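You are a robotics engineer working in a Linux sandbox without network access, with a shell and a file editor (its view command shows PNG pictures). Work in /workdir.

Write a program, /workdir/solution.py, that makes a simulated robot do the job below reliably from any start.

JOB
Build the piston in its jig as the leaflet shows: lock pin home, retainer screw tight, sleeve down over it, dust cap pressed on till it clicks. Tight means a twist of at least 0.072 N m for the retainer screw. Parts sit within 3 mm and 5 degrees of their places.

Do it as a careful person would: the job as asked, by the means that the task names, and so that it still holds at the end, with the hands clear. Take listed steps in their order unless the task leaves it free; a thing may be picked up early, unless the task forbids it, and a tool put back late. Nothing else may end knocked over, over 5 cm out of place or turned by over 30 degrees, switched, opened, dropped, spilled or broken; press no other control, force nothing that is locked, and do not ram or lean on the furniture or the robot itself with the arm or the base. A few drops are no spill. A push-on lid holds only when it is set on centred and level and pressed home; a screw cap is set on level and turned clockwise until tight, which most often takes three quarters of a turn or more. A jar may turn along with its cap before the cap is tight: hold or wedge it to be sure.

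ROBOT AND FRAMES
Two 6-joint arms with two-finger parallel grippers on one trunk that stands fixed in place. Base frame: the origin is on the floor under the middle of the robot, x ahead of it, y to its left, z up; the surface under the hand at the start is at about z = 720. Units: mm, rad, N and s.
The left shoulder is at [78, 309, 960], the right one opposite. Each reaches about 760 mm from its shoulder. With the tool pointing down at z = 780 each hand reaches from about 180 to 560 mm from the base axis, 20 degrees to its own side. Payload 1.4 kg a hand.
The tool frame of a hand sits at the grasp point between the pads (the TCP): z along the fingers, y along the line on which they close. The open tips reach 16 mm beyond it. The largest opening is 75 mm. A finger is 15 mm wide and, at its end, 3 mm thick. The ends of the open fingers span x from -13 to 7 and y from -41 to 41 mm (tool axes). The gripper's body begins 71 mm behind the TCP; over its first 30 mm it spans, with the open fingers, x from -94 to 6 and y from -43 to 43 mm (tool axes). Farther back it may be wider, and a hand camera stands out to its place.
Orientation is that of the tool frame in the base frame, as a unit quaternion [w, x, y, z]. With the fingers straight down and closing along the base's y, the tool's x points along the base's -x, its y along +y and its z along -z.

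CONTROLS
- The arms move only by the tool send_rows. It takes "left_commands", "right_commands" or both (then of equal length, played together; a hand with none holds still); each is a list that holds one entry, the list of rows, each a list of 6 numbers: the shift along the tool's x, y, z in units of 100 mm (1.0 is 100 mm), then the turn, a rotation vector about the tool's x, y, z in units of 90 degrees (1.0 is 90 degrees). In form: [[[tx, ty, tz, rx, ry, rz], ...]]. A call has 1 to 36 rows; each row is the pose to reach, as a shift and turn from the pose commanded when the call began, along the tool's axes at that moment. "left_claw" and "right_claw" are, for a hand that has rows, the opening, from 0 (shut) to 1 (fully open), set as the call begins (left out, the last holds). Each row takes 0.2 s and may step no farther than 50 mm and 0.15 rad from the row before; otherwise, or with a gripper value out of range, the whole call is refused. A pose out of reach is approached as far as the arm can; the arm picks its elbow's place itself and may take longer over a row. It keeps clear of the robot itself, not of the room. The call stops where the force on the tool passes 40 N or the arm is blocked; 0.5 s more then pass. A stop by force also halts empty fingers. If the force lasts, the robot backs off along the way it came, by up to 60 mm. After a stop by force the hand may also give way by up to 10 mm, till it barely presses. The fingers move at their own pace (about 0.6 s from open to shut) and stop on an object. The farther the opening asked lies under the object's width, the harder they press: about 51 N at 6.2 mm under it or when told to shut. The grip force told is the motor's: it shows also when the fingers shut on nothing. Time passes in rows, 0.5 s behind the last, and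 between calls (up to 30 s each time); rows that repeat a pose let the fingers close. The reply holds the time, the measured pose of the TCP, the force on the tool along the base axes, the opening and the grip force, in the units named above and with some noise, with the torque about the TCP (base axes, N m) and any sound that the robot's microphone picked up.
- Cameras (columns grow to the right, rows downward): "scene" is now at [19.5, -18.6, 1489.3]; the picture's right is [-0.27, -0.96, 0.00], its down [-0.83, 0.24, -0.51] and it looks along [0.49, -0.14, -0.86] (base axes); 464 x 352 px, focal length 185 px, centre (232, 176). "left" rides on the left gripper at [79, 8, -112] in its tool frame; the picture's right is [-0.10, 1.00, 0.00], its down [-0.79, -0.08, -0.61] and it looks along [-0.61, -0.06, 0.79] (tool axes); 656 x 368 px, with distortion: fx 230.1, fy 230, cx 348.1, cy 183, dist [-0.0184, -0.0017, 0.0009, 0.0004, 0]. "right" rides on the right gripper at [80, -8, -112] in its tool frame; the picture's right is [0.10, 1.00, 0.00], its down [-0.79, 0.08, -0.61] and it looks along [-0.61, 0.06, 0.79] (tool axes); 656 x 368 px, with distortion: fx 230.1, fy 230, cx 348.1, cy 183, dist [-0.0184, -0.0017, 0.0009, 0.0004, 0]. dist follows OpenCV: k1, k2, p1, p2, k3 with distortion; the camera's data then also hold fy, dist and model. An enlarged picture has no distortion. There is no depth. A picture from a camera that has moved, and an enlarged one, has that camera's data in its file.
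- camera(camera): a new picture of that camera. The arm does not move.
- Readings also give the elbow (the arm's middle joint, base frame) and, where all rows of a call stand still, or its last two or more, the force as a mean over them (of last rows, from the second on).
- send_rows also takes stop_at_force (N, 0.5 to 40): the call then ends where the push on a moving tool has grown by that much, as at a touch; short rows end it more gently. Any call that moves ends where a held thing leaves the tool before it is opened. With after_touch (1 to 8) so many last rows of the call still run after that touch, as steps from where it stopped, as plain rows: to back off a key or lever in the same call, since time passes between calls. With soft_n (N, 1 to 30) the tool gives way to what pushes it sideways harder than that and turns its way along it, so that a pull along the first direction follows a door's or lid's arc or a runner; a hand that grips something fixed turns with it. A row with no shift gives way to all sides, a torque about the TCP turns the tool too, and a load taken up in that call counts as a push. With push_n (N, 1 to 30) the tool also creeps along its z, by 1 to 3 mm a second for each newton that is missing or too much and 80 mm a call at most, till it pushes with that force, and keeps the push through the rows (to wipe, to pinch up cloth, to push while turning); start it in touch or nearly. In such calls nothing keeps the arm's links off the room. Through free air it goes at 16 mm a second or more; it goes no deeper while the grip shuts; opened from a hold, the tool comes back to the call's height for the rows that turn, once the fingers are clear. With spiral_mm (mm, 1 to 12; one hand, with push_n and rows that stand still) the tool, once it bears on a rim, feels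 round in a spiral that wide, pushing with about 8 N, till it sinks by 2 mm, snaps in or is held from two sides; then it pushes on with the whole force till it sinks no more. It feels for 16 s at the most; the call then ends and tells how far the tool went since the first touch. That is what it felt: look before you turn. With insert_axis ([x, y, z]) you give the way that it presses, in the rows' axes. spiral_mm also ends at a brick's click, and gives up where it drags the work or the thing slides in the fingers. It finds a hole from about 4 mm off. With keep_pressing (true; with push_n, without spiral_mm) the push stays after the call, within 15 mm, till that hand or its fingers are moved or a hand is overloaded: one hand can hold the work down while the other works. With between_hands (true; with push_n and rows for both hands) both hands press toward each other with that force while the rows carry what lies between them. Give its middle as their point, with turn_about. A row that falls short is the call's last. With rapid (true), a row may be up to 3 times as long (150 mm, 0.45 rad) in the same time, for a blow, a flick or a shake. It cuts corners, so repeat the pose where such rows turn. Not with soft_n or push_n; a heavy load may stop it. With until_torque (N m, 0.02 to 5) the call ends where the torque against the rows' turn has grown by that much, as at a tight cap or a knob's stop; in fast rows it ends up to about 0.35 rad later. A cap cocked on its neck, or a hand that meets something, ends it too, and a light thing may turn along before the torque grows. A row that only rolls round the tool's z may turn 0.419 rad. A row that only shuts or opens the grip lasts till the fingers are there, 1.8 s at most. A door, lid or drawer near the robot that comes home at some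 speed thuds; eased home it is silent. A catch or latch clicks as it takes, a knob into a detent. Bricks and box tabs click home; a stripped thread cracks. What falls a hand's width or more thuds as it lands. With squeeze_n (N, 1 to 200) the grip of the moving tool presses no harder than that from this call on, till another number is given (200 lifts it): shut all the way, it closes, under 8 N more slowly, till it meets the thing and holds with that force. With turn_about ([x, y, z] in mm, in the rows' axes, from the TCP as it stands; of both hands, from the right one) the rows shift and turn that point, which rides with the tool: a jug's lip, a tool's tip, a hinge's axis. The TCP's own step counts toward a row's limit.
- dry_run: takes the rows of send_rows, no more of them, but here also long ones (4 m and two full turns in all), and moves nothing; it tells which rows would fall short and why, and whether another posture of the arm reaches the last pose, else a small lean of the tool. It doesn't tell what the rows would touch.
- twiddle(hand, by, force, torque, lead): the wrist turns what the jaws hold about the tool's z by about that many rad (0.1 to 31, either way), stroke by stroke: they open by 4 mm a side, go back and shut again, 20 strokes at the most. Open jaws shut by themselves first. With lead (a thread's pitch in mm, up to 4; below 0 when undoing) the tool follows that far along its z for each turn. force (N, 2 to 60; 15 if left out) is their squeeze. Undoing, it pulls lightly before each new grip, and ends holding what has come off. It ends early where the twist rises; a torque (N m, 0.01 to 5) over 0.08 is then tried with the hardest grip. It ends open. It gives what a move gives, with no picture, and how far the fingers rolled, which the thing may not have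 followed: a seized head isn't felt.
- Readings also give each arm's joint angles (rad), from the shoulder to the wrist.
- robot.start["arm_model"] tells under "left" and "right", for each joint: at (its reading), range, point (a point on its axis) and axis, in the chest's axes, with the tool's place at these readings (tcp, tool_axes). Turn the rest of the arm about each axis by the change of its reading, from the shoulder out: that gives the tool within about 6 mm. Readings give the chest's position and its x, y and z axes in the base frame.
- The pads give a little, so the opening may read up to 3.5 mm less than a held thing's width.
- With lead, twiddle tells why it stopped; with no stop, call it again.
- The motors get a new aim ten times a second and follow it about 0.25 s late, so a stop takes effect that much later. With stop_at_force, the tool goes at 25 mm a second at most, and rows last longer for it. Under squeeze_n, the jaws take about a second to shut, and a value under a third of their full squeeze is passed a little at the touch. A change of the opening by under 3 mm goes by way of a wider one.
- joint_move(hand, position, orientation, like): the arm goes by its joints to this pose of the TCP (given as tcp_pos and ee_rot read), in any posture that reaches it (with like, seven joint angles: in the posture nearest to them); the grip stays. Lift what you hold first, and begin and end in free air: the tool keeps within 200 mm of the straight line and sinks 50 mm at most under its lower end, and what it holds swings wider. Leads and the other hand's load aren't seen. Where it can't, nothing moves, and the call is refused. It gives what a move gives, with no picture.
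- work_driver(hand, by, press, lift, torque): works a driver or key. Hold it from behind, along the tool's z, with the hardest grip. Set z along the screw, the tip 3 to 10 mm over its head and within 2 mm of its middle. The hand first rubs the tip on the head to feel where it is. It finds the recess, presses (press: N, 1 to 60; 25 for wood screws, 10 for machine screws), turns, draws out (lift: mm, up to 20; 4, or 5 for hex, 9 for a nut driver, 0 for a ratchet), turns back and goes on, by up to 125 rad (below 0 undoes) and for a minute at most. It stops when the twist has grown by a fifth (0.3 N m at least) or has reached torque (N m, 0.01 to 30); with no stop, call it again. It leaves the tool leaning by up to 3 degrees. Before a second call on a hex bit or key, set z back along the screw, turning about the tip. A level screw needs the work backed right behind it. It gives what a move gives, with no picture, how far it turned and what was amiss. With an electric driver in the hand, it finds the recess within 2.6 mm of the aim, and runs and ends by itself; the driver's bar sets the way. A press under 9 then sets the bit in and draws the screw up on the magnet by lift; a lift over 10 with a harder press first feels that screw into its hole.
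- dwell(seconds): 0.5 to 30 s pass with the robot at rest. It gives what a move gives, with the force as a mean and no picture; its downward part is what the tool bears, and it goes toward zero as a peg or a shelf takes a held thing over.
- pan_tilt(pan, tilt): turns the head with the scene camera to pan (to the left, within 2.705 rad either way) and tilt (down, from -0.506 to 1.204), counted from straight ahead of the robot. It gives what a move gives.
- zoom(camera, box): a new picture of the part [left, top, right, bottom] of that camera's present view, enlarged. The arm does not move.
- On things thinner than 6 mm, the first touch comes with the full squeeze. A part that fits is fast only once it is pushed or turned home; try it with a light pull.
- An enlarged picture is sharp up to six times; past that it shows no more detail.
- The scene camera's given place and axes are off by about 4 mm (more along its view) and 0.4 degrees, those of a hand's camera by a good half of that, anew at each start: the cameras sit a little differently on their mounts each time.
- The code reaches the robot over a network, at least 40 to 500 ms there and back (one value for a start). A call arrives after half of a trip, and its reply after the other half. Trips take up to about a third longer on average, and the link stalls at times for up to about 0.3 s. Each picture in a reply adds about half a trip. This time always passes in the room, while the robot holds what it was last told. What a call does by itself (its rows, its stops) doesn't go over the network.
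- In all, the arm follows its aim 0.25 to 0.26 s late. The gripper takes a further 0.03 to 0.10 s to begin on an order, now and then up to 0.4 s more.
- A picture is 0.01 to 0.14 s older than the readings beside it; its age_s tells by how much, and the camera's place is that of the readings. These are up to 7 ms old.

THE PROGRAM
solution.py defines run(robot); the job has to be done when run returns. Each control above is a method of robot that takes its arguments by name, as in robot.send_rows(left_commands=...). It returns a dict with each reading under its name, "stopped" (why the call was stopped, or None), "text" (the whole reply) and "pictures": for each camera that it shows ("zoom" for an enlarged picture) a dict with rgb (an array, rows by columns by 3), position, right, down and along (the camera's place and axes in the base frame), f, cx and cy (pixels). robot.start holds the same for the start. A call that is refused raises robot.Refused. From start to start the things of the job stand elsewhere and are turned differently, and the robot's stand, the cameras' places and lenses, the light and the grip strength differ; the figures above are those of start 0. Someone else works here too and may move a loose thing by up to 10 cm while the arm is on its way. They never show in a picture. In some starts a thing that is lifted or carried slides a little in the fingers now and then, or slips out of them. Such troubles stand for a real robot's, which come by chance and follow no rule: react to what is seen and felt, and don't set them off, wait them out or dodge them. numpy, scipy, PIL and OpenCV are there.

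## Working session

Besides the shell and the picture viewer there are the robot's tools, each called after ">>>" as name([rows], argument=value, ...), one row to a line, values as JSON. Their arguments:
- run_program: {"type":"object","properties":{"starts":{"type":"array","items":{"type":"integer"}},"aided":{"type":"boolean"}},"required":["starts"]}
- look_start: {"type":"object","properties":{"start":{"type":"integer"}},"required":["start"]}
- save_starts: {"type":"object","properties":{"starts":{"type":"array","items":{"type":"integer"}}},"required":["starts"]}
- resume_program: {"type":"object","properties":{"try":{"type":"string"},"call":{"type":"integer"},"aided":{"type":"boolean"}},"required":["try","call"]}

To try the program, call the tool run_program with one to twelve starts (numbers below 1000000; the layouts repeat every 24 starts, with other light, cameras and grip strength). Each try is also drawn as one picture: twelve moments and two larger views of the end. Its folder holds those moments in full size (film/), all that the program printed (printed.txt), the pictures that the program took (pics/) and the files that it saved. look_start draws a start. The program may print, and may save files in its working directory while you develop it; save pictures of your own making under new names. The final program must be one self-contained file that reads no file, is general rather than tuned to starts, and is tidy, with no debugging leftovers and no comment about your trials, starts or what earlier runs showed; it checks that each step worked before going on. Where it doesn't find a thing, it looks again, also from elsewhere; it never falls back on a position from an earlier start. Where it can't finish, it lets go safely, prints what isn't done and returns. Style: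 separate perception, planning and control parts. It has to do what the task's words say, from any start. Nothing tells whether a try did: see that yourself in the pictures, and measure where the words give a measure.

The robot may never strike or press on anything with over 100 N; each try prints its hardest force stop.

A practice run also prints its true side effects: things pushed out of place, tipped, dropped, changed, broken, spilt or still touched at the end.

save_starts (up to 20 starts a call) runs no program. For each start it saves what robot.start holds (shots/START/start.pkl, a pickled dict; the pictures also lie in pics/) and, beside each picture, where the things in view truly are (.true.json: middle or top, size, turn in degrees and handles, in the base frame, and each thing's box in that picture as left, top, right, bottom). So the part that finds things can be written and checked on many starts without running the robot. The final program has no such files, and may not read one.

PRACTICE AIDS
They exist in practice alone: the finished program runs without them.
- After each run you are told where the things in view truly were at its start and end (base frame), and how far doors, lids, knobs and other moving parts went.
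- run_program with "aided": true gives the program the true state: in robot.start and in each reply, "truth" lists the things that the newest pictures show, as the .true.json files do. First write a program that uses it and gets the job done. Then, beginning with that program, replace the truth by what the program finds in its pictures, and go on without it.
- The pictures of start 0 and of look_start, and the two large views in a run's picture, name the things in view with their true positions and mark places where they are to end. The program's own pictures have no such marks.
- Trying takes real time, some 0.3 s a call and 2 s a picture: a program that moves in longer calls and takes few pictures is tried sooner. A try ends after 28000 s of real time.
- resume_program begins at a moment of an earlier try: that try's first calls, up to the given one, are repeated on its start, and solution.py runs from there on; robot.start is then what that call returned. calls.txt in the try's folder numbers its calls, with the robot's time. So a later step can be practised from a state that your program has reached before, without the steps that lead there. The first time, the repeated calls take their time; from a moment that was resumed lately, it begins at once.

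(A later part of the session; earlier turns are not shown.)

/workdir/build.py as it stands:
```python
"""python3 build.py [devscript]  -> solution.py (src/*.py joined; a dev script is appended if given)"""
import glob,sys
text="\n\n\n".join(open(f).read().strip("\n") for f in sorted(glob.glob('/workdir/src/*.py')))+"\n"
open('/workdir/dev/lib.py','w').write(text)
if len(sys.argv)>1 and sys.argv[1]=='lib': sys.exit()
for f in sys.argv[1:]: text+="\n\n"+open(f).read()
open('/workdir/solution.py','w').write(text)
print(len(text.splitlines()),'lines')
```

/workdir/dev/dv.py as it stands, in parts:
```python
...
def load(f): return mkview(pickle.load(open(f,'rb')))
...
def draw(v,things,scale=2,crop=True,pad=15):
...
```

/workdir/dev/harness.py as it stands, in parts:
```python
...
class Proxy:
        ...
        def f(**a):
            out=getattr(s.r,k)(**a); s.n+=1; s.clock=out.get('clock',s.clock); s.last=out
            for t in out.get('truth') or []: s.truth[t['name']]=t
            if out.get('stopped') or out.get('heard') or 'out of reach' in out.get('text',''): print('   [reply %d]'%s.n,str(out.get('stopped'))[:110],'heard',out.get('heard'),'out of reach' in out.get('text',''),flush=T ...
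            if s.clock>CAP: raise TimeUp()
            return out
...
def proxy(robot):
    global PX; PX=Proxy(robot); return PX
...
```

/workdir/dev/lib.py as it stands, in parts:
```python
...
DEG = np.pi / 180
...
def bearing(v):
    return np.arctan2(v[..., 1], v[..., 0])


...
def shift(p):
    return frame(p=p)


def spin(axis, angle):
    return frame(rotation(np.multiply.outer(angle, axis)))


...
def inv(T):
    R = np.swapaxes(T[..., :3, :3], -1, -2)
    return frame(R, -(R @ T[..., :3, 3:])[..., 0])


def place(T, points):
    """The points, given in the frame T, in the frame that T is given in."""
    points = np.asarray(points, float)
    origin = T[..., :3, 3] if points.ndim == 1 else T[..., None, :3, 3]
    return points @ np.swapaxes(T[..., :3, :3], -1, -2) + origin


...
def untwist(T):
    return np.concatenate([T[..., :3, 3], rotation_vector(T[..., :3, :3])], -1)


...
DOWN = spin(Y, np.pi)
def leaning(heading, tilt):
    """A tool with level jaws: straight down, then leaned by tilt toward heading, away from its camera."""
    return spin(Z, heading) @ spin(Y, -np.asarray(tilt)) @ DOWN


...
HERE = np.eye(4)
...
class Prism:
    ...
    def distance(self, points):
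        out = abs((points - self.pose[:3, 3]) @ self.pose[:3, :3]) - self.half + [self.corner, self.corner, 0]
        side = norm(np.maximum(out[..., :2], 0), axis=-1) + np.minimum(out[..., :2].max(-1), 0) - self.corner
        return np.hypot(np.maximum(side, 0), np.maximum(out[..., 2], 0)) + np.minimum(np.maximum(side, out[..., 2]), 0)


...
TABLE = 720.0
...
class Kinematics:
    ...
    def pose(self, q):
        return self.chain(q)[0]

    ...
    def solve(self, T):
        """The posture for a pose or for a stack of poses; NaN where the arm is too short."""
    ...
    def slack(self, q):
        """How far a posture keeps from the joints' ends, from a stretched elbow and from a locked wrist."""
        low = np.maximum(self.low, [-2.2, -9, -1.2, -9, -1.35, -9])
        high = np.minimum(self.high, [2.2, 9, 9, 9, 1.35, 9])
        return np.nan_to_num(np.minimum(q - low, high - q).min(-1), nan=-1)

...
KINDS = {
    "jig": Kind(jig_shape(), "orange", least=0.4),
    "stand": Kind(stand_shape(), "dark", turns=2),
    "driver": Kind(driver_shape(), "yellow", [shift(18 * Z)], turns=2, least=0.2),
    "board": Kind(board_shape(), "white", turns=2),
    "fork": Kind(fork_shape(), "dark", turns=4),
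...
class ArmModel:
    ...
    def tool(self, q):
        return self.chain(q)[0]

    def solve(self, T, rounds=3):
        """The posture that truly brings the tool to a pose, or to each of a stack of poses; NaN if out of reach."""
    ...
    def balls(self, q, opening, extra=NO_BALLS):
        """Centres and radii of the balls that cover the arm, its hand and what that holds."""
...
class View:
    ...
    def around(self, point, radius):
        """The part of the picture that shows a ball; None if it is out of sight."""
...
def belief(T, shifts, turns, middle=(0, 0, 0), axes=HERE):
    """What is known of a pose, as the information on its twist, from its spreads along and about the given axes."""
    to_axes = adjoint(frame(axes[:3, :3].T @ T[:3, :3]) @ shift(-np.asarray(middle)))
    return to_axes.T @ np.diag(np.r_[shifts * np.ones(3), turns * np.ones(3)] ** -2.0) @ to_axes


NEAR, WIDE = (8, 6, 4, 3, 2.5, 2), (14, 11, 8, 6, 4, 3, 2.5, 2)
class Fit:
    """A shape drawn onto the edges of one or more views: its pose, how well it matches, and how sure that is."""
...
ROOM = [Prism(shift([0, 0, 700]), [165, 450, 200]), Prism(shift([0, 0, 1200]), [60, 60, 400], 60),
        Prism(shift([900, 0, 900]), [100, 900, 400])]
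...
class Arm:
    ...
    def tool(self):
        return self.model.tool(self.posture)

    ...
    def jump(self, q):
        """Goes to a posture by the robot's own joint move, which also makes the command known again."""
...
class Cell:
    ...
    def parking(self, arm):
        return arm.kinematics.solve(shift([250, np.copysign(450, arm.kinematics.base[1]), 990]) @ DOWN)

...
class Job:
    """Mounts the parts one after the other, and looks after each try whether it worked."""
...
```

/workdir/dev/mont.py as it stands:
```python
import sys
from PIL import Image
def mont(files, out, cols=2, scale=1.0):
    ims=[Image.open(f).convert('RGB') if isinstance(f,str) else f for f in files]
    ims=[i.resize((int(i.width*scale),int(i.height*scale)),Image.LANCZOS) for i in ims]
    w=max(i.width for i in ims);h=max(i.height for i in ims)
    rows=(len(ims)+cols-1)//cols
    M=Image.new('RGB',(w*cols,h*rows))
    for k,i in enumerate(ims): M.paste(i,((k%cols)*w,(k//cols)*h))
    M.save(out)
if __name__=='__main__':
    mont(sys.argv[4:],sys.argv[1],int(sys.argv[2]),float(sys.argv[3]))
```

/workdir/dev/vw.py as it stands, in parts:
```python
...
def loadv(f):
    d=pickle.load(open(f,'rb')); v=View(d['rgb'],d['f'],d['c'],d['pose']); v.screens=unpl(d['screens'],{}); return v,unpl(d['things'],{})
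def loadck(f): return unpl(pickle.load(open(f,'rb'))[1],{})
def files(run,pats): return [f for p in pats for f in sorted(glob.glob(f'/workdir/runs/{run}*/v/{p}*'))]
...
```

View /tmp/b.png

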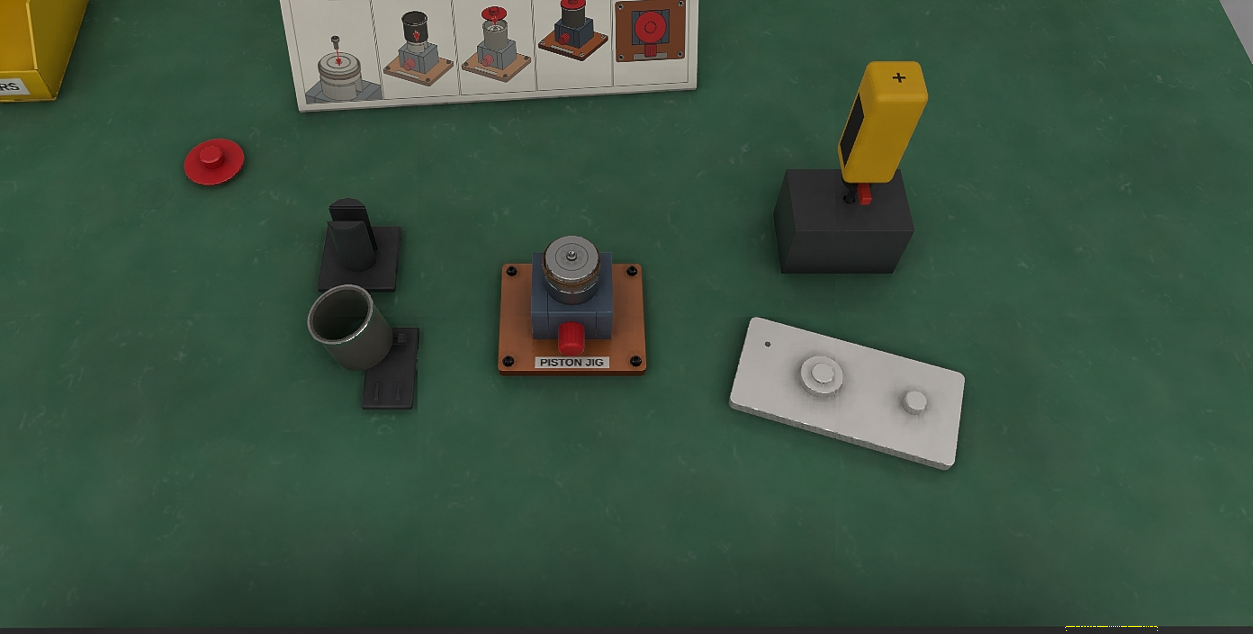

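View /tmp/a.png

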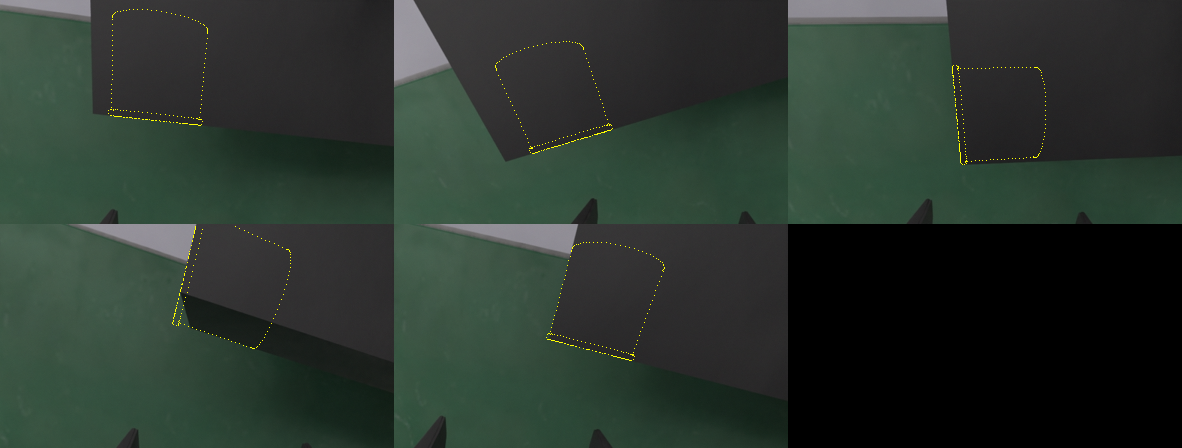

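```bash
cd /workdir; grep -H -E "None heard None True|out of reach" runs/02[3-8]_*/printed.txt | cut -c1-160 | head -30; sed -n '85,92p' runs/028_start10/calls.txt; cat dev/t22.py; cd dev; python3 t22.py 028_start4 woken | tail -12
```

```text
runs/026_start3/printed.txt:   [reply 536] left hand out of reach, approached as far as the arm can: row 33 (row 33: joint 4 at its end (1 is at the shoulder); 
runs/026_start3/printed.txt:   [reply 536] left joints allow a turn about the tool's z of: [0.524, 0.0] ['left hand out of reach, approached as far as the arm c
runs/026_start3/printed.txt:   [reply 536] stops so far: 6 ['left hand out of reach, approached as far as the arm can', "left joints allow a turn about the tool
runs/026_start3/printed.txt:   [reply 537] left hand out of reach, approached as far as the arm can: row 6 (row 6: joint 4 at its end (1 is at the shoulder); sh
runs/026_start3/printed.txt:   [reply 537] left joints allow a turn about the tool's z of: [0.524, 0.0] ['left hand out of reach, approached as far as the arm c
runs/026_start3/printed.txt:   [reply 537] stops so far: 6 ['left hand out of reach, approached as far as the arm can', "left joints allow a turn about the tool
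runs/026_start3/printed.txt:   [reply 538] left hand out of reach, approached as far as the arm can: row 6 (row 6: joint 4 at its end (1 is at the shoulder); sh
runs/026_start3/printed.txt:   [reply 538] left joints allow a turn about the tool's z of: [0.524, 0.0] ['left hand out of reach, approached as far as the arm c
runs/026_start3/printed.txt:   [reply 538] stops so far: 6 ['left hand out of reach, approached as far as the arm can', "left joints allow a turn about the tool
runs/026_start3/printed.txt:   [reply 540] left hand out of reach, approached as far as the arm can: row 17 (row 17: joint 4 at its end (1 is at the shoulder); 
runs/026_start3/printed.txt:   [reply 540] left joints allow a turn about the tool's z of: [0.524, 0.0] ['left hand out of reach, approached as far as the arm c
runs/026_start3/printed.txt:   [reply 540] stops so far: 6 ['left hand out of reach, approached as far as the arm can', "left joints allow a turn about the tool
runs/026_start3/printed.txt:   [reply 541] left hand out of reach, approached as far as the arm can: row 2 (row 2: joint 4 at its end (1 is at the shoulder); sh
runs/026_start3/printed.txt:   [reply 541] left joints allow a turn about the tool's z of: [0.349, 0.0] ['left hand out of reach, approached as far as the arm c
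runs/026_start3/printed.txt:   [reply 541] stops so far: 6 ['left hand out of reach, approached as far as the arm can', "left joints allow a turn about the tool
runs/026_start3/printed.txt:   [reply 542] left hand out of reach, approached as far as the arm can: row 8 (row 8: joint 4 at its end (1 is at the shoulder); sh
runs/026_start3/printed.txt:   [reply 542] left joints allow a turn about the tool's z of: [0.349, 0.0] ['left hand out of reach, approached as far as the arm c
runs/026_start3/printed.txt:   [reply 542] stops so far: 6 ['left hand out of reach, approached as far as the arm can', "left joints allow a turn about the tool
runs/026_start3/printed.txt:   [reply 543] left hand out of reach, approached as far as the arm can: row 2 (row 2: joint 4 at its end (1 is at the shoulder); sh
runs/026_start3/printed.txt:   [reply 543] left joints allow a turn about the tool's z of: [0.349, 0.0] ['left hand out of reach, approached as far as the arm c
runs/026_start3/printed.txt:   [reply 543] stops so far: 6 ['left hand out of reach, approached as far as the arm can', "left joints allow a turn about the tool
runs/026_start3/printed.txt:   [reply 544] left hand out of reach, approached as far as the arm can: row 8 (row 8: joint 4 at its end (1 is at the shoulder); sh
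runs/026_start3/printed.txt:   [reply 544] left joints allow a turn about the tool's z of: [0.349, 0.0] ['left hand out of reach, approached as far as the arm c
runs/026_start3/printed.txt:   [reply 544] stops so far: 6 ['left hand out of reach, approached as far as the arm can', "left joints allow a turn about the tool
runs/026_start3/printed.txt:   [reply 545] left hand out of reach, approached as far as the arm can: row 1 (row 1: joint 4 at its end (1 is at the shoulder); sh
runs/026_start3/printed.txt:   [reply 545] left joints allow a turn about the tool's z of: [0.349, 0.0] ['left hand out of reach, approached as far as the arm c
runs/026_start3/printed.txt:   [reply 545] stops so far: 6 ['left hand out of reach, approached as far as the arm can', "left joints allow a turn about the tool
runs/026_start3/printed.txt:   [reply 546] left hand out of reach, approached as far as the arm can: row 1 (row 1: the arm would meet the robot's body; short by
runs/026_start3/printed.txt:   [reply 546] left joints allow a turn about the tool's z of: [0.0, -0.175] ['left hand out of reach, approached as far as the arm 
runs/026_start3/printed.txt:   [reply 546] stops so far: 6 ['left hand out of reach, approached as far as the arm can', "left joints allow a turn about the tool
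85 253.4 s send_rows
86 260.4 s send_rows
87 260.5 s zoom
88 265.6 s send_rows
89 266.4 s joint_move
90 267.1 s joint_move
91 275.1 s send_rows
92 275.1 s zoom
"""clearance of each arm to the driver along the logged postures"""
from vw import *
import sys
run=sys.argv[1]; c=loadck(glob.glob(f'/workdir/runs/{run}*/ck_{sys.argv[2]}.pkl')[0])
b=c.bench; arms={a.side:a for a in c.arms}
print('driver',b.poses['driver'][:3,3],bearing(b.poses['driver'][:3,0])/DEG,'stand',b.poses['stand'][:3,3],'jig',b.poses['jig'][:3,3])
pr=[p.moved(b.poses['driver']) for p in b.shapes['driver'].prisms]
prev={}
for k,l in enumerate(open(glob.glob(f'/workdir/runs/{run}*/lag.txt')[0])):
    w=l.split(); a=arms[w[0]]; q=np.array(w[2:8],float)
    qs=np.linspace(prev.get(w[0],q),q,20); prev[w[0]]=q
    C,R=a.model.balls(qs,40); d=np.min([p.distance(C) for p in pr],0)-R
    if d.min()<40: print(k,w[0],w[1],'end %.1f ball %d'%(d[-1].min(),d[-1].argmin()),'straight %.1f ball %d'%(d.min(),d.min(0).argmin()),a.model.tool(q)[:3,3],q)
113 right follow end 36.5 ball 10 straight 35.5 ball 10 [ 480.07 -275.88  750.68] [ 0.1   0.92 -0.13 -0.79 -0.24 -0.59]
114 right follow end 38.0 ball 10 straight 36.5 ball 10 [ 480.3  -270.79  758.73] [ 0.11  0.91 -0.15 -0.75 -0.24 -0.61]
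115 right follow end 34.9 ball 10 straight 34.9 ball 10 [ 483.15 -275.41  752.61] [ 0.1   0.91 -0.13 -0.8  -0.24 -0.59]
116 right follow end 36.1 ball 10 straight 34.9 ball 10 [ 483.68 -271.36  765.78] [ 0.11  0.89 -0.15 -0.75 -0.24 -0.61]
117 right follow end 35.5 ball 10 straight 35.5 ball 10 [ 483.72 -272.97  753.08] [ 0.1   0.91 -0.14 -0.79 -0.24 -0.59]
118 right follow end 146.3 ball 18 straight 35.5 ball 10 [ 523.64 -111.15  847.36] [ 0.3   0.61  0.07 -1.22  0.45  0.63]
126 right follow end 32.7 ball 67 straight -20.4 ball 44 [ 528.84 -412.62  796.55] [-0.35  0.69  0.15 -1.28  0.48  0.8 ]
127 right follow end 31.5 ball 67 straight 31.5 ball 67 [ 529.12 -413.24  775.4 ] [-0.35  0.73  0.17 -1.36  0.48  0.77]
128 right follow end 32.7 ball 67 straight 31.5 ball 67 [ 528.09 -412.46  758.38] [-0.35  0.77  0.18 -1.4   0.48  0.79]
129 right follow end 32.3 ball 67 straight 32.3 ball 67 [ 527.39 -413.07  747.41] [-0.35  0.8   0.18 -1.43  0.48  0.79]
130 right follow end 167.4 ball 18 straight -24.9 ball 44 [ 524.46 -104.41  859.63] [ 0.34  0.62 -0.03 -1.11  0.33  0.5 ]
192 right follow end 41.8 ball 44 straight 31.9 ball 44 [ 506.99 -205.66  842.07] [-0.07  0.53  0.48 -1.74  0.76 -0.3 ]
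```

```bash
cd /workdir; grep -h -o -E "dry_run[^\"]{0,300}" runs/*/printed.txt | head; grep -l dry_run runs/*/solution.py | head; python3 - <<'E'
import pickle
s=pickle.load(open('shots/0/start.pkl','rb'))
import numpy as np
print(np.round(s['arm_model']['right']['range'],2))
E
grep -h "slipped\|left the tool" runs/02[0-7]*/printed.txt | cut -c1-140 | head -30
```

```text
runs/005_start4/solution.py
[[-2.58  3.02]
 [-1.54  2.06]
 [ 0.    0.  ]
 [ 0.03  3.05]
 [-1.54  1.54]
 [ 0.03  3.11]
 [-2.06  2.06]]
<run_path>.Trouble: the right arm was stopped: stopped in row 5 (right hand): the held thing left the tool; the commanded pose is now the me
   [reply 128] stopped in row 18 (left hand): the held thing left the tool; the commanded pose is now the measured one ["left joints allow a
pin: the left arm was stopped: stopped in row 18 (left hand): the held thing left the tool; the commanded pose is now the measured one
   [reply 607] stopped in row 5 (right hand): the held thing left the tool; the commanded pose is now the measured one ['left_mean force', '
screw: the right arm was stopped: stopped in row 5 (right hand): the held thing left the tool; the commanded pose is now the measured one
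   [reply 769] stopped in row 7 (right hand): the held thing left the tool; the commanded pose is now the measured one ["right joints allow 
   [reply 1055] stopped in row 6 (right hand): the held thing left the tool; the commanded pose is now the measured one ["right joints allow
   [reply 1122] stopped in row 8 (right hand): the held thing left the tool; the commanded pose is now the measured one ["right joints allow
   [reply 1219] stopped in row 9 (right hand): the held thing left the tool; the commanded pose is now the measured one ["right joints allow
   [reply 1558] stopped in row 5 (right hand): the held thing left the tool; the commanded pose is now the measured one ["right joints allow
   [reply 1721] stopped in row 7 (right hand): the held thing left the tool; the commanded pose is now the measured one ["right joints allow
   [reply 1737] stopped in row 9 (right hand): the held thing left the tool; the commanded pose is now the measured one ["right joints allow
   [reply 1749] stopped in row 8 (right hand): the held thing left the tool; the commanded pose is now the measured one ["right joints allow
   [reply 1763] stopped in row 10 (right hand): the held thing left the tool; the commanded pose is now the measured one ["right joints allo
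   [reply 1781] stopped in row 7 (right hand): the held thing left the tool; the commanded pose is now the measured one ["right joints allow
   [reply 1826] stopped in row 12 (right hand): the held thing left the tool; the commanded pose is now the measured one ["right joints allo
   [reply 1865] stopped in row 11 (right hand): the held thing left the tool; the commanded pose is now the measured one ["right joints allo
   [reply 2175] stopped in row 21 (right hand): the held thing left the tool; the commanded pose is now the measured one ["right joints allo
   [reply 2195] stopped in row 19 (right hand): the held thing left the tool; the commanded pose is now the measured one ["right joints allo
   [reply 2241] stopped in row 16 (right hand): the held thing left the tool; the commanded pose is now the measured one ["right joints allo
   [reply 2386] stopped in row 6 (right hand): the held thing left the tool; the commanded pose is now the measured one ['left_mean force', 
screw: the right arm was stopped: stopped in row 6 (right hand): the held thing left the tool; the commanded pose is now the measured one
   [reply 1456] stopped in row 19 (right hand): the held thing left the tool; the commanded pose is now the measured one ["right joints allo
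   [reply 1513] stopped in row 20 (right hand): the held thing left the tool; the commanded pose is now the measured one ["right joints allo
   [reply 2267] stopped in row 23 (right hand): the held thing left the tool; the commanded pose is now the measured one ["right joints allo
   [reply 58] stopped in row 20 (right hand): the held thing left the tool; the commanded pose is now the measured one ["right joints allow 
rod: the right arm was stopped: stopped in row 20 (right hand): the held thing left the tool; the commanded pose is now the measured one
   [reply 607] stopped in row 14 (right hand): the held thing left the tool; the commanded pose is now the measured one ["right joints allow
   [reply 685] stopped in row 15 (right hand): the held thing left the tool; the commanded pose is now the measured one ["right joints allow
   [reply 853] stopped in row 10 (right hand): the held thing left the tool; the commanded pose is now the measured one ["right joints allow
```

```bash
cd /workdir; cat > dev/e5.py <<'E'
def run(robot):
    px=proxy(robot); job=Job(px); cell=job.cell; rng=np.random.default_rng(1); out=[]
    for arm in cell.arms: arm.jump(cell.parking(arm))
    arm=cell.arms[1]; arm.jump(arm.kinematics.solve(shift([420,-300,930])@DOWN))
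    n=40000
    p=np.c_[rng.uniform(200,520,n),rng.uniform(-520,330,n),rng.uniform(728,860,n)]
    P=shift(p)@leaning(bearing(p-arm.kinematics.base)+rng.uniform(-1.8,1.8,n),rng.uniform(-50,95,n)*DEG)@spin(X,rng.normal(0,.3,n))
    q=arm.kinematics.solve(P); q=q[arm.kinematics.slack(q)>.06]
    cen,rad=arm.model.balls(q,75); q=q[(cen[...,2]-rad).min(1)>TABLE]
    cen,rad=arm.model.balls(q,75); d=np.min([(pr.distance(cen)-rad)[:,3:].min(1) for pr in ROOM[:2]],0)
    pick=np.r_[np.flatnonzero((d>-15)&(d<70))[:450],np.flatnonzero((d>=70)&(q[:,2]>.7))[:150],np.flatnonzero((d>=70)&(q[:,2]<.7))[:100]]
    for i in pick:
        rows=np.linspace(arm.aim,q[i],13)[1:]
        steps=untwist(inv(arm.kinematics.pose(arm.aim))@arm.kinematics.pose(rows))
        try: r=robot.dry_run(right_commands=[(steps/np.repeat([100,np.pi/2],3)).tolist()])['text']
        except robot.Refused as e: r='REFUSED '+str(e)
        out.append((rows,d[i],r))
    pickle.dump(out,open('dry.pkl','wb'))
    for o in out[:6]: print(o[1],o[2][:500])
E
python3 build.py dev/harness.py dev/e5.py
```

```text
2771 lines
```

>>> run_program(starts=[0])

```text
start 0: the program ran to its end; ended at 164 s after 703 calls; force stops 0; side effects: none; picture: runs/029_start0/film.png
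truly, at the start (base frame, mm): piston rod middle [392.0, -110.0, 741.0], turned 134.0 degrees; lock pin middle [450.0, 129.0, 729.0], turned -172.0 degrees; cup seal middle [421.0, -346.0, 745.0], turned -57.0 degrees; cup retainer middle [465.0, -413.0, 745.0], turned -57.0 degrees; flanged sleeve middle [620.0, 140.0, 746.0], turned -94.0 degrees; retainer screw middle [528.0, -54.0, 728.0], turned 20.0 degrees; dust cap middle [557.0, 221.0, 730.0], turned 96.0 degrees; white seal board middle [435.0, -367.0, 733.0], turned -57.0 degrees; electric cross screwdriver middle [599.0, -400.0, 879.0], turned -90.0 degrees; way bar (green end pushed in: it drives in; red: o middle [594.0, -400.0, 828.0], slid to 5.0 (shut -5.0, open 5.0); piston fork middle [580.0, 50.0, 758.0], turned -90.0 degrees
truly, at the end (base frame, mm): piston rod middle [392.0, -110.0, 741.0], turned 134.0 degrees; lock pin middle [450.0, 129.0, 729.0], turned -172.0 degrees; cup seal middle [421.0, -346.0, 745.0], turned -57.0 degrees; cup retainer middle [465.0, -413.0, 745.0], turned -57.0 degrees; flanged sleeve middle [620.0, 140.0, 746.0], turned -94.0 degrees; retainer screw middle [528.0, -54.0, 728.0], turned 20.0 degrees; dust cap middle [557.0, 221.0, 730.0], turned 96.0 degrees; white seal board middle [435.0, -367.0, 733.0], turned -57.0 degrees; piston fork middle [580.0, 50.0, 758.0], turned -90.0 degrees
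truly, parts that move: way bar (green end pushed in: it drives in; red: o slides from -5 (shut) to 5 (open) mm: 5 at the start, 5 to 5 on the way, 5 at the end; electric cross screwdriver shaft turns from 0 (shut) to 360 (open) degrees: -0 at the start, -0 to -0 on the way, -0 at the end
46.31330567189701 every row is in reach
37.39888365807385 every row is in reach
51.02268127698812 every row is in reach
50.889797811257836 every row is in reach
13.08951552292653 every row is in reach
10.74106657070601 every row is in reach
```

```bash
cd /workdir/dev; cat > t28.py <<'E'
from vw import *
import re,collections
out=pickle.load(open('/workdir/runs/029_start0/dry.pkl','rb'))
c=loadck('/workdir/runs/028_start4/ck_woken.pkl'); arm=c.arms[1]; arm.model.errors[:]=0; arm.model.trim[:]=0
print(collections.Counter(re.sub(r'[-\d.]+','N',o[2])[:110] for o in out).most_common(12))
for rows,d,t in out:
    if 'every row' not in t:
        print('%.0f'%d,rows[-1],arm.kinematics.pose(rows[-1])[:3,3].round(),t[:150])
E
python3 t28.py | head -70
```

```text
[('every row is in reach', 682), ("right hand would fall short: row N (row N: the arm would meet the robot's body; short by N mm and N rad; no cl", 18)]
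-11 [ 1.08  0.51  0.5  -1.84  0.58  0.33] [208. 149. 837.] right hand would fall short: row 12 (row 12: the arm would meet the robot's body; short by 5.0 mm and 0.017 rad; no clear posture reaches the last pos
-14 [ 1.29  0.87 -0.22 -1.13 -0.18  0.54] [256. 193. 806.] right hand would fall short: row 12 (row 12: the arm would meet the robot's body; short by 6.0 mm and 0.017 rad; no clear posture reaches the last pos
-8 [ 0.64  0.65  0.75 -0.71 -0.44  0.55] [ 208. -304.  798.] right hand would fall short: row 12 (row 12: the arm would meet the robot's body; short by 7.0 mm and 0.052 rad; no clear posture reaches the last pos
-10 [-0.14 -0.27  1.36 -1.48 -0.28  0.99] [ 225. -407.  810.] right hand would fall short: row 12 (row 12: the arm would meet the robot's body; short by 4.0 mm and 0.017 rad; no clear posture reaches the last pos
-9 [ 1.07  0.63  0.19 -0.54 -0.16  1.07] [262. -67. 818.] right hand would fall short: row 12 (row 12: the arm would meet the robot's body; short by 4.0 mm and 0.035 rad; no clear posture reaches the last pos
-12 [ 1.14  0.93 -0.29 -0.14 -0.09  0.13] [208. -26. 832.] right hand would fall short: row 12 (row 12: the arm would meet the robot's body; short by 4.0 mm and 0.017 rad; no clear posture reaches the last pos
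-11 [ 1.03  0.7   0.33 -1.31  0.49  1.45] [249.  90. 752.] right hand would fall short: row 12 (row 12: the arm would meet the robot's body; short by 12.0 mm and 0.052 rad; no clear posture reaches the last po
-14 [ 0.47  0.05  1.15 -1.39  0.57  0.99] [ 210. -157.  784.] right hand would fall short: row 12 (row 12: the arm would meet the robot's body; short by 14.0 mm and 0.07 rad; no clear posture reaches the last pos
-9 [-0.82  0.48  0.76 -1.28  0.06 -0.15] [ 238. -468.  741.] right hand would fall short: row 12 (row 12: the arm would meet the robot's body; short by 6.0 mm and 0.017 rad; no clear posture reaches the last pos
-12 [ 1.    0.19  0.83 -0.79 -0.57  0.77] [ 251. -216.  858.] right hand would fall short: row 12 (row 12: the arm would meet the robot's body; short by 5.0 mm and 0.052 rad; no clear posture reaches the last pos
23 [ 0.42 -0.31  1.04 -0.99  0.13 -0.25] [ 213. -195.  854.] right hand would fall short: row 12 (row 12: the arm would meet the robot's body; short by 17.0 mm and 0.017 rad; no clear posture reaches the last po
-9 [-0.1  -0.17  1.09 -1.1  -0.33 -0.14] [ 224. -364.  824.] right hand would fall short: row 12 (row 12: the arm would meet the robot's body; short by 10.0 mm and 0.017 rad; no clear posture reaches the last po
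-2 [-0.56 -0.    1.04 -1.05  0.19  1.66] [ 226. -419.  799.] right hand would fall short: row 12 (row 12: the arm would meet the robot's body; short by 4.0 mm and 0.017 rad; no clear posture reaches the last pos
-12 [-0.82  0.23  1.09 -1.52 -0.17 -1.11] [ 223. -459.  751.] right hand would fall short: row 12 (row 12: the arm would meet the robot's body; short by 6.0 mm and 0.035 rad; no clear posture reaches the last pos
-12 [-0.95  0.37  0.84 -1.06  0.18 -0.88] [ 227. -424.  774.] right hand would fall short: row 12 (row 12: the arm would meet the robot's body; short by 5.0 mm and 0.035 rad; no clear posture reaches the last pos
-9 [ 0.97  0.63  0.89 -2.71  0.74  0.34] [219. 107. 817.] right hand would fall short: row 12 (row 12: the arm would meet the robot's body; short by 3.0 mm and 0.017 rad; no clear posture reaches the last pos
-11 [ 0.41  0.14  1.16 -1.46  0.59  1.27] [ 227. -165.  767.] right hand would fall short: row 12 (row 12: the arm would meet the robot's body; short by 3.0 mm and 0.017 rad; no clear posture reaches the last pos
-14 [ 1.29  1.05 -0.45 -1.22 -0.02  0.5 ] [250. 263. 787.] right hand would fall short: row 12 (row 12: the arm would meet the robot's body; short by 9.0 mm and 0.017 rad; no clear posture reaches the last pos
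```

```bash
cd /workdir/dev; cat > t29.py <<'E'
from vw import *
import sys
for run in sys.argv[1:]:
  c=loadck(f'/workdir/runs/{run}/ck_woken.pkl'); arms={a.side:a for a in c.arms}; print(run)
  for k,l in enumerate(open(f'/workdir/runs/{run}/lag.txt')):
    w=l.split(); a=arms[w[0]]; q=np.array(w[2:8],float); aim=np.array(w[8:14],float)
    cen,rad=a.model.balls(q,75); d=np.min([(pr.distance(cen)-rad)[3:] for pr in ROOM[:2]],0)
    e=a.model.errors; a.model.errors=0*e; cen,rad=a.model.balls(aim,75); d0=np.min([(pr.distance(cen)-rad)[3:] for pr in ROOM[:2]],0); a.model.errors=e
    if d.min()<25 or a.kinematics.slack(aim)<.1: print(k,w[0],w[1],'d %.0f ball %d nominal %.0f'%(d.min(),d.argmin()+3,d0.min()),'slack %.2f'%a.kinematics.slack(aim),q,a.model.tool(q)[:3,3].round())
E
python3 t29.py 028_start10 028_start2 | awk 'NR<14 || NR%6==0' | head -50
```

```text
028_start10
29 right follow d -3 ball 18 nominal -17 slack 0.31 [ 0.85  0.37  1.17 -2.51  0.32 -0.1 ] [262. -10. 784.]
30 right follow d 12 ball 68 nominal -4 slack 0.26 [ 1.14  0.93 -0.35 -0.3  -0.02  1.57] [284.  37. 804.]
33 right follow d 3 ball 68 nominal 8 slack 0.52 [ 1.08  0.47  0.2  -0.74  0.11  1.52] [276.  15. 843.]
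37 right follow d 11 ball 68 nominal -3 slack 0.35 [ 1.14  0.9  -0.27 -0.38 -0.02  1.58] [283.  33. 797.]
41 left follow d 24 ball 18 nominal 8 slack 0.67 [-0.95  0.71  0.03 -0.69  0.06  0.34] [277.  12. 800.]
42 left follow d 20 ball 18 nominal 7 slack 0.72 [-0.94  0.75  0.05 -0.75  0.03  0.32] [276.  14. 780.]
43 left follow d 20 ball 18 nominal 6 slack 0.77 [-0.94  0.79  0.06 -0.8   0.04  0.33] [277.  14. 762.]
44 left follow d 19 ball 18 nominal 5 slack 0.80 [-0.93  0.82  0.07 -0.82  0.04  0.33] [276.  17. 750.]
45 left follow d 21 ball 18 nominal 10 slack 0.74 [-0.93  0.79  0.05 -0.78  0.04  0.33] [278.  15. 764.]
46 left follow d 20 ball 18 nominal 4 slack 0.80 [-0.94  0.82  0.06 -0.82  0.04  0.33] [277.  16. 751.]
70 left follow d 18 ball 7 nominal -3 slack 0.64 [-1.14  0.75  0.54 -1.92  0.69 -1.14] [375.  -6. 764.]
71 left follow d 21 ball 7 nominal 2 slack 0.70 [-1.13  0.78  0.51 -1.93  0.67 -1.19] [381. -12. 759.]
62 left nudge d 18 ball 7 nominal 2 slack 0.52 [-1.27  1.29 -0.6  -1.11  0.82 -1.01] [ 378. -164.  759.]
88 left follow d 20 ball 18 nominal 0 slack 0.45 [-0.91  0.58  0.76 -1.34  0.87  1.63] [322. 155. 740.]
94 left follow d 19 ball 18 nominal 3 slack 0.42 [-0.92  0.58  0.76 -1.34  0.87  1.63] [322. 152. 739.]
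116 left follow d 24 ball 18 nominal 6 slack 0.17 [-0.94  0.64  0.66 -1.1   0.85  1.89] [311. 154. 738.]
125 left follow d 24 ball 18 nominal 8 slack 0.15 [-0.94  0.56  0.66 -0.98  0.85  1.92] [309. 156. 765.]
160 left follow d 20 ball 8 nominal -0 slack 0.55 [-1.08  0.92  0.34 -0.64  0.78 -0.76] [311. 169. 790.]
203 left follow d 18 ball 8 nominal -2 slack 0.55 [-1.08  0.91  0.35 -0.66  0.78 -0.76] [310. 169. 789.]
260 left follow d 17 ball 8 nominal -5 slack 0.54 [-1.08  0.93  0.37 -0.71  0.79 -0.78] [310. 173. 780.]
294 right follow d 15 ball 7 nominal 1 slack 0.74 [ 1.04  0.71  0.72 -2.35  0.01  0.02] [301.  76. 737.]
310 left follow d 18 ball 44 nominal 4 slack 0.42 [-1.15  0.99 -0.12 -0.46  0.34 -0.95] [294.  48. 768.]
320 left follow d 22 ball 44 nominal 2 slack 0.77 [-1.16  1.04 -0.07 -0.62  0.38 -0.73] [289.  48. 735.]
338 right follow d 8 ball 11 nominal -7 slack 0.20 [ 1.28  1.07 -0.45 -0.7  -0.16  1.87] [291. 158. 759.]
344 right follow d 11 ball 11 nominal -5 slack 0.19 [ 1.27  1.05 -0.46 -0.68 -0.16  1.87] [294. 157. 768.]
```

```bash
cd /workdir/dev; cat dv.py | head -70; cat > t30.py <<'E'
from vw import *
k=KINDS['seal']; ims=[]
for pat in ('*c311_st*','*c275_st*','*c414_st*','*c250_ex*','*c277_ex*'):
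    v,th=loadv(files('028_start2',[pat])[0]); T=th[0][1]; mid=place(T,k.middle)
    v=v.around(mid,29)
    for flip in (HERE,shift(k.middle)@DOWN@shift(-k.middle)):
        U=T@flip; f=Fit([v],k.shape,U,belief(U,8,.05,k.middle),WIDE); f=Fit([v],k.shape,f.pose,belief(f.pose,8,.05,k.middle))
        print(pat,'axis',f.pose[:3,2],'edges %.2f col %.2f'%(f.edges,f.colour),place(f.pose,k.middle))
        ims.append(draw(v,[(k.shape,f.pose)],3,False))
mont(ims,'/tmp/a.png',4)
E
python3 t30.py
```

```text
"""dev helpers on top of lib.py"""
from lib import *
import pickle,glob,inspect,time
from PIL import Image
from mont import mont
np.set_printoptions(precision=2,suppress=True,linewidth=190)
def campose(p): return frame(Rotation.from_matrix(np.array([p["right"],p["down"],p["along"]]).T).as_matrix(),p["position"])
def mkview(p): return View(p['rgb'],p['f'],(p['cx'],p['cy']),campose(p))
def load(f): return mkview(pickle.load(open(f,'rb')))
JIG={0:(530,-150),7:(530,-150),8:(530,-150),9:(530,-150),1:(580,-200),2:(480,-150),5:(480,-150),3:(530,50),4:(530,-100),11:(530,-100),6:(480,-100),10:(480,0)}
def jigpose(s): return shift([JIG[s][0]-10,JIG[s][1],720])
def survey(s):
    d=pickle.load(open(f'/workdir/runs/015_start{s}/survey.pkl','rb')); t=d['tiles']
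    v=mkview(dict(t[0],rgb=np.vstack([np.hstack([x['rgb'] for x in t[i:i+3]]) for i in (0,3)])))
    return v,{x['name'].split()[-1]:x for x in d['truth']},d
def draw(v,things,scale=2,crop=True,pad=15):
    im=cv2.resize(v.rgb,None,fx=scale,fy=scale,interpolation=cv2.INTER_CUBIC); U=[]
    for k,(shape,T) in enumerate(things):
        _,uv,n,W,ok=v.outline(shape,T); uv=uv[ok]; U.append(uv)
        for p in (uv+.5)*scale-.5: cv2.circle(im,(int(round(p[0])),int(round(p[1]))),1 if scale>2.5 else 0,[(255,255,0),(0,255,255),(255,0,255)][k%3],-1)
    U=np.vstack(U) if U else []
    if crop and len(U):
        lo=np.maximum((U.min(0)-pad)*scale,0).astype(int); hi=((U.max(0)+pad)*scale).astype(int); im=im[lo[1]:hi[1],lo[0]:hi[0]]
    return Image.fromarray(im)
def sheet(ims,out='/tmp/a.png',cols=5,size=300):
    mont([i.resize((max(1,int(i.width*size/max(i.size))),max(1,int(i.height*size/max(i.size)))),Image.LANCZOS) for i in ims],out,cols)
def bundle(make,free,views,Ts,priors,reaches=(6,4,3,2.5,2,2),psig=2.,par=None):
    """shape parameters shared, one pose per view (priors: information matrices)"""
    par=dict({k:p.default for k,p in inspect.signature(make).parameters.items()},**(par or {})); p0=dict(par); free=free or list(par); Ts=list(Ts); T0=list(Ts); F=len(free)
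    for reach in reaches:
        sh=make(**par); H=np.eye(F)/psig**2; b=np.array([p0[f]-par[f] for f in free])/psig**2; others=[]; keep=[]
        for f in free:
            for e in (.01,-.01):
                o=make(**{**par,f:par[f]+e})
                if len(o.edges(np.ones(3)*99))==len(sh.edges(np.ones(3)*99)): break
            others.append((o,e))
        for k,(v,T) in enumerate(zip(views,Ts)):
            T=Ts[k]=Fit([v],sh,T,priors[k],(reach,),T0[k]).pose; m=Fit.match(v,sh,T,reach)
            if not m: continue
            _,P,px,n,w=m; M=inv(v.pose)@T; eye=inv(M)[:3,3]; E=sh.edges(eye)[:,:3]
            i=np.array([np.abs(E-p).sum(1).argmin() for p in P]); L=place(M,P); r=((px-v.pixels(L))*n).sum(1)
            a=np.c_[n,-(n*L[:,:2]).sum(1)/L[:,2]]*v.focal/L[:,2:]@M[:3,:3]
            J=np.c_[np.array([((o.edges(eye)[i,:3]-P)/e*a).sum(1) for o,e in others]).T,a,np.cross(P,a)]
            w=.25*w/(1+(r/(.35*reach))**2)**2; A=J.T@(J*w[:,None]); g=J.T@(w*r); A[F:,F:]+=priors[k]; g[F:]-=priors[k]@untwist(inv(T0[k])@T)
            S=np.linalg.solve(A[F:,F:],A[F:,:F]); H+=A[:F,:F]-A[:F,F:]@S; b+=g[:F]-S.T@g[F:]; keep.append((k,S))
        x=np.linalg.solve(H,b)
        for j,f in enumerate(free): par[f]+=x[j]
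        for k,S in keep: Ts[k]=Ts[k]@twist(-S@x)
    sd=np.sqrt(np.diag(np.linalg.inv(H))); sh=make(**par)
    print(make.__name__,', '.join(f"{f}={par[f]:.2f}" for f in free),'\n  sd',sd,'edges',np.array([Fit.judge(v,sh,T)[0] for v,T in zip(views,Ts)]))
    return par,Ts
def register(v,T0,reach=40):
    sh=jig_shape(); c=T0[:3,3]
    P=slide(v,sh,shift(c)@spin(v.pose[:3,2],np.array([-4,0,4])*DEG),reach)
    if not P: return None
    f=max((Fit([v],sh,T,belief(T,15,.1),(12,10,8,6,4,3,2,2)) for T in P[:2]),key=lambda f:f.score)
    return f
*c311_st* axis [ 0.05 -0.01 -1.  ] edges 0.77 col 0.70 [314.07 148.92 724.03]
*c311_st* axis [-0.08  0.01  1.  ] edges 0.61 col 0.87 [314.1  148.94 723.89]
*c275_st* axis [ 0.02  0.03 -1.  ] edges 0.78 col 0.65 [328.03 157.39 723.96]
*c275_st* axis [-0.01 -0.02  1.  ] edges 0.46 col 0.60 [327.91 157.2  730.42]
*c414_st* axis [-0.09  0.05  0.99] edges 0.61 col 0.90 [372.38 222.79 729.39]
*c414_st* axis [ 0.08 -0.05 -1.  ] edges 0.80 col 0.82 [372.36 222.76 729.42]
*c250_ex* axis [-0.38  0.22 -0.9 ] edges 0.62 col 0.79 [ 447.5  -433.64  735.86]
*c250_ex* axis [ 0.37 -0.22  0.9 ] edges 0.55 col 0.96 [ 447.8  -433.59  735.52]
*c277_ex* axis [-0.    0.01 -1.  ] edges 0.64 col 0.70 [325.69 156.59 723.52]
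*c277_ex* axis [ 0.   -0.01  1.  ] edges 0.51 col 0.82 [325.74 156.62 723.5 ]
```

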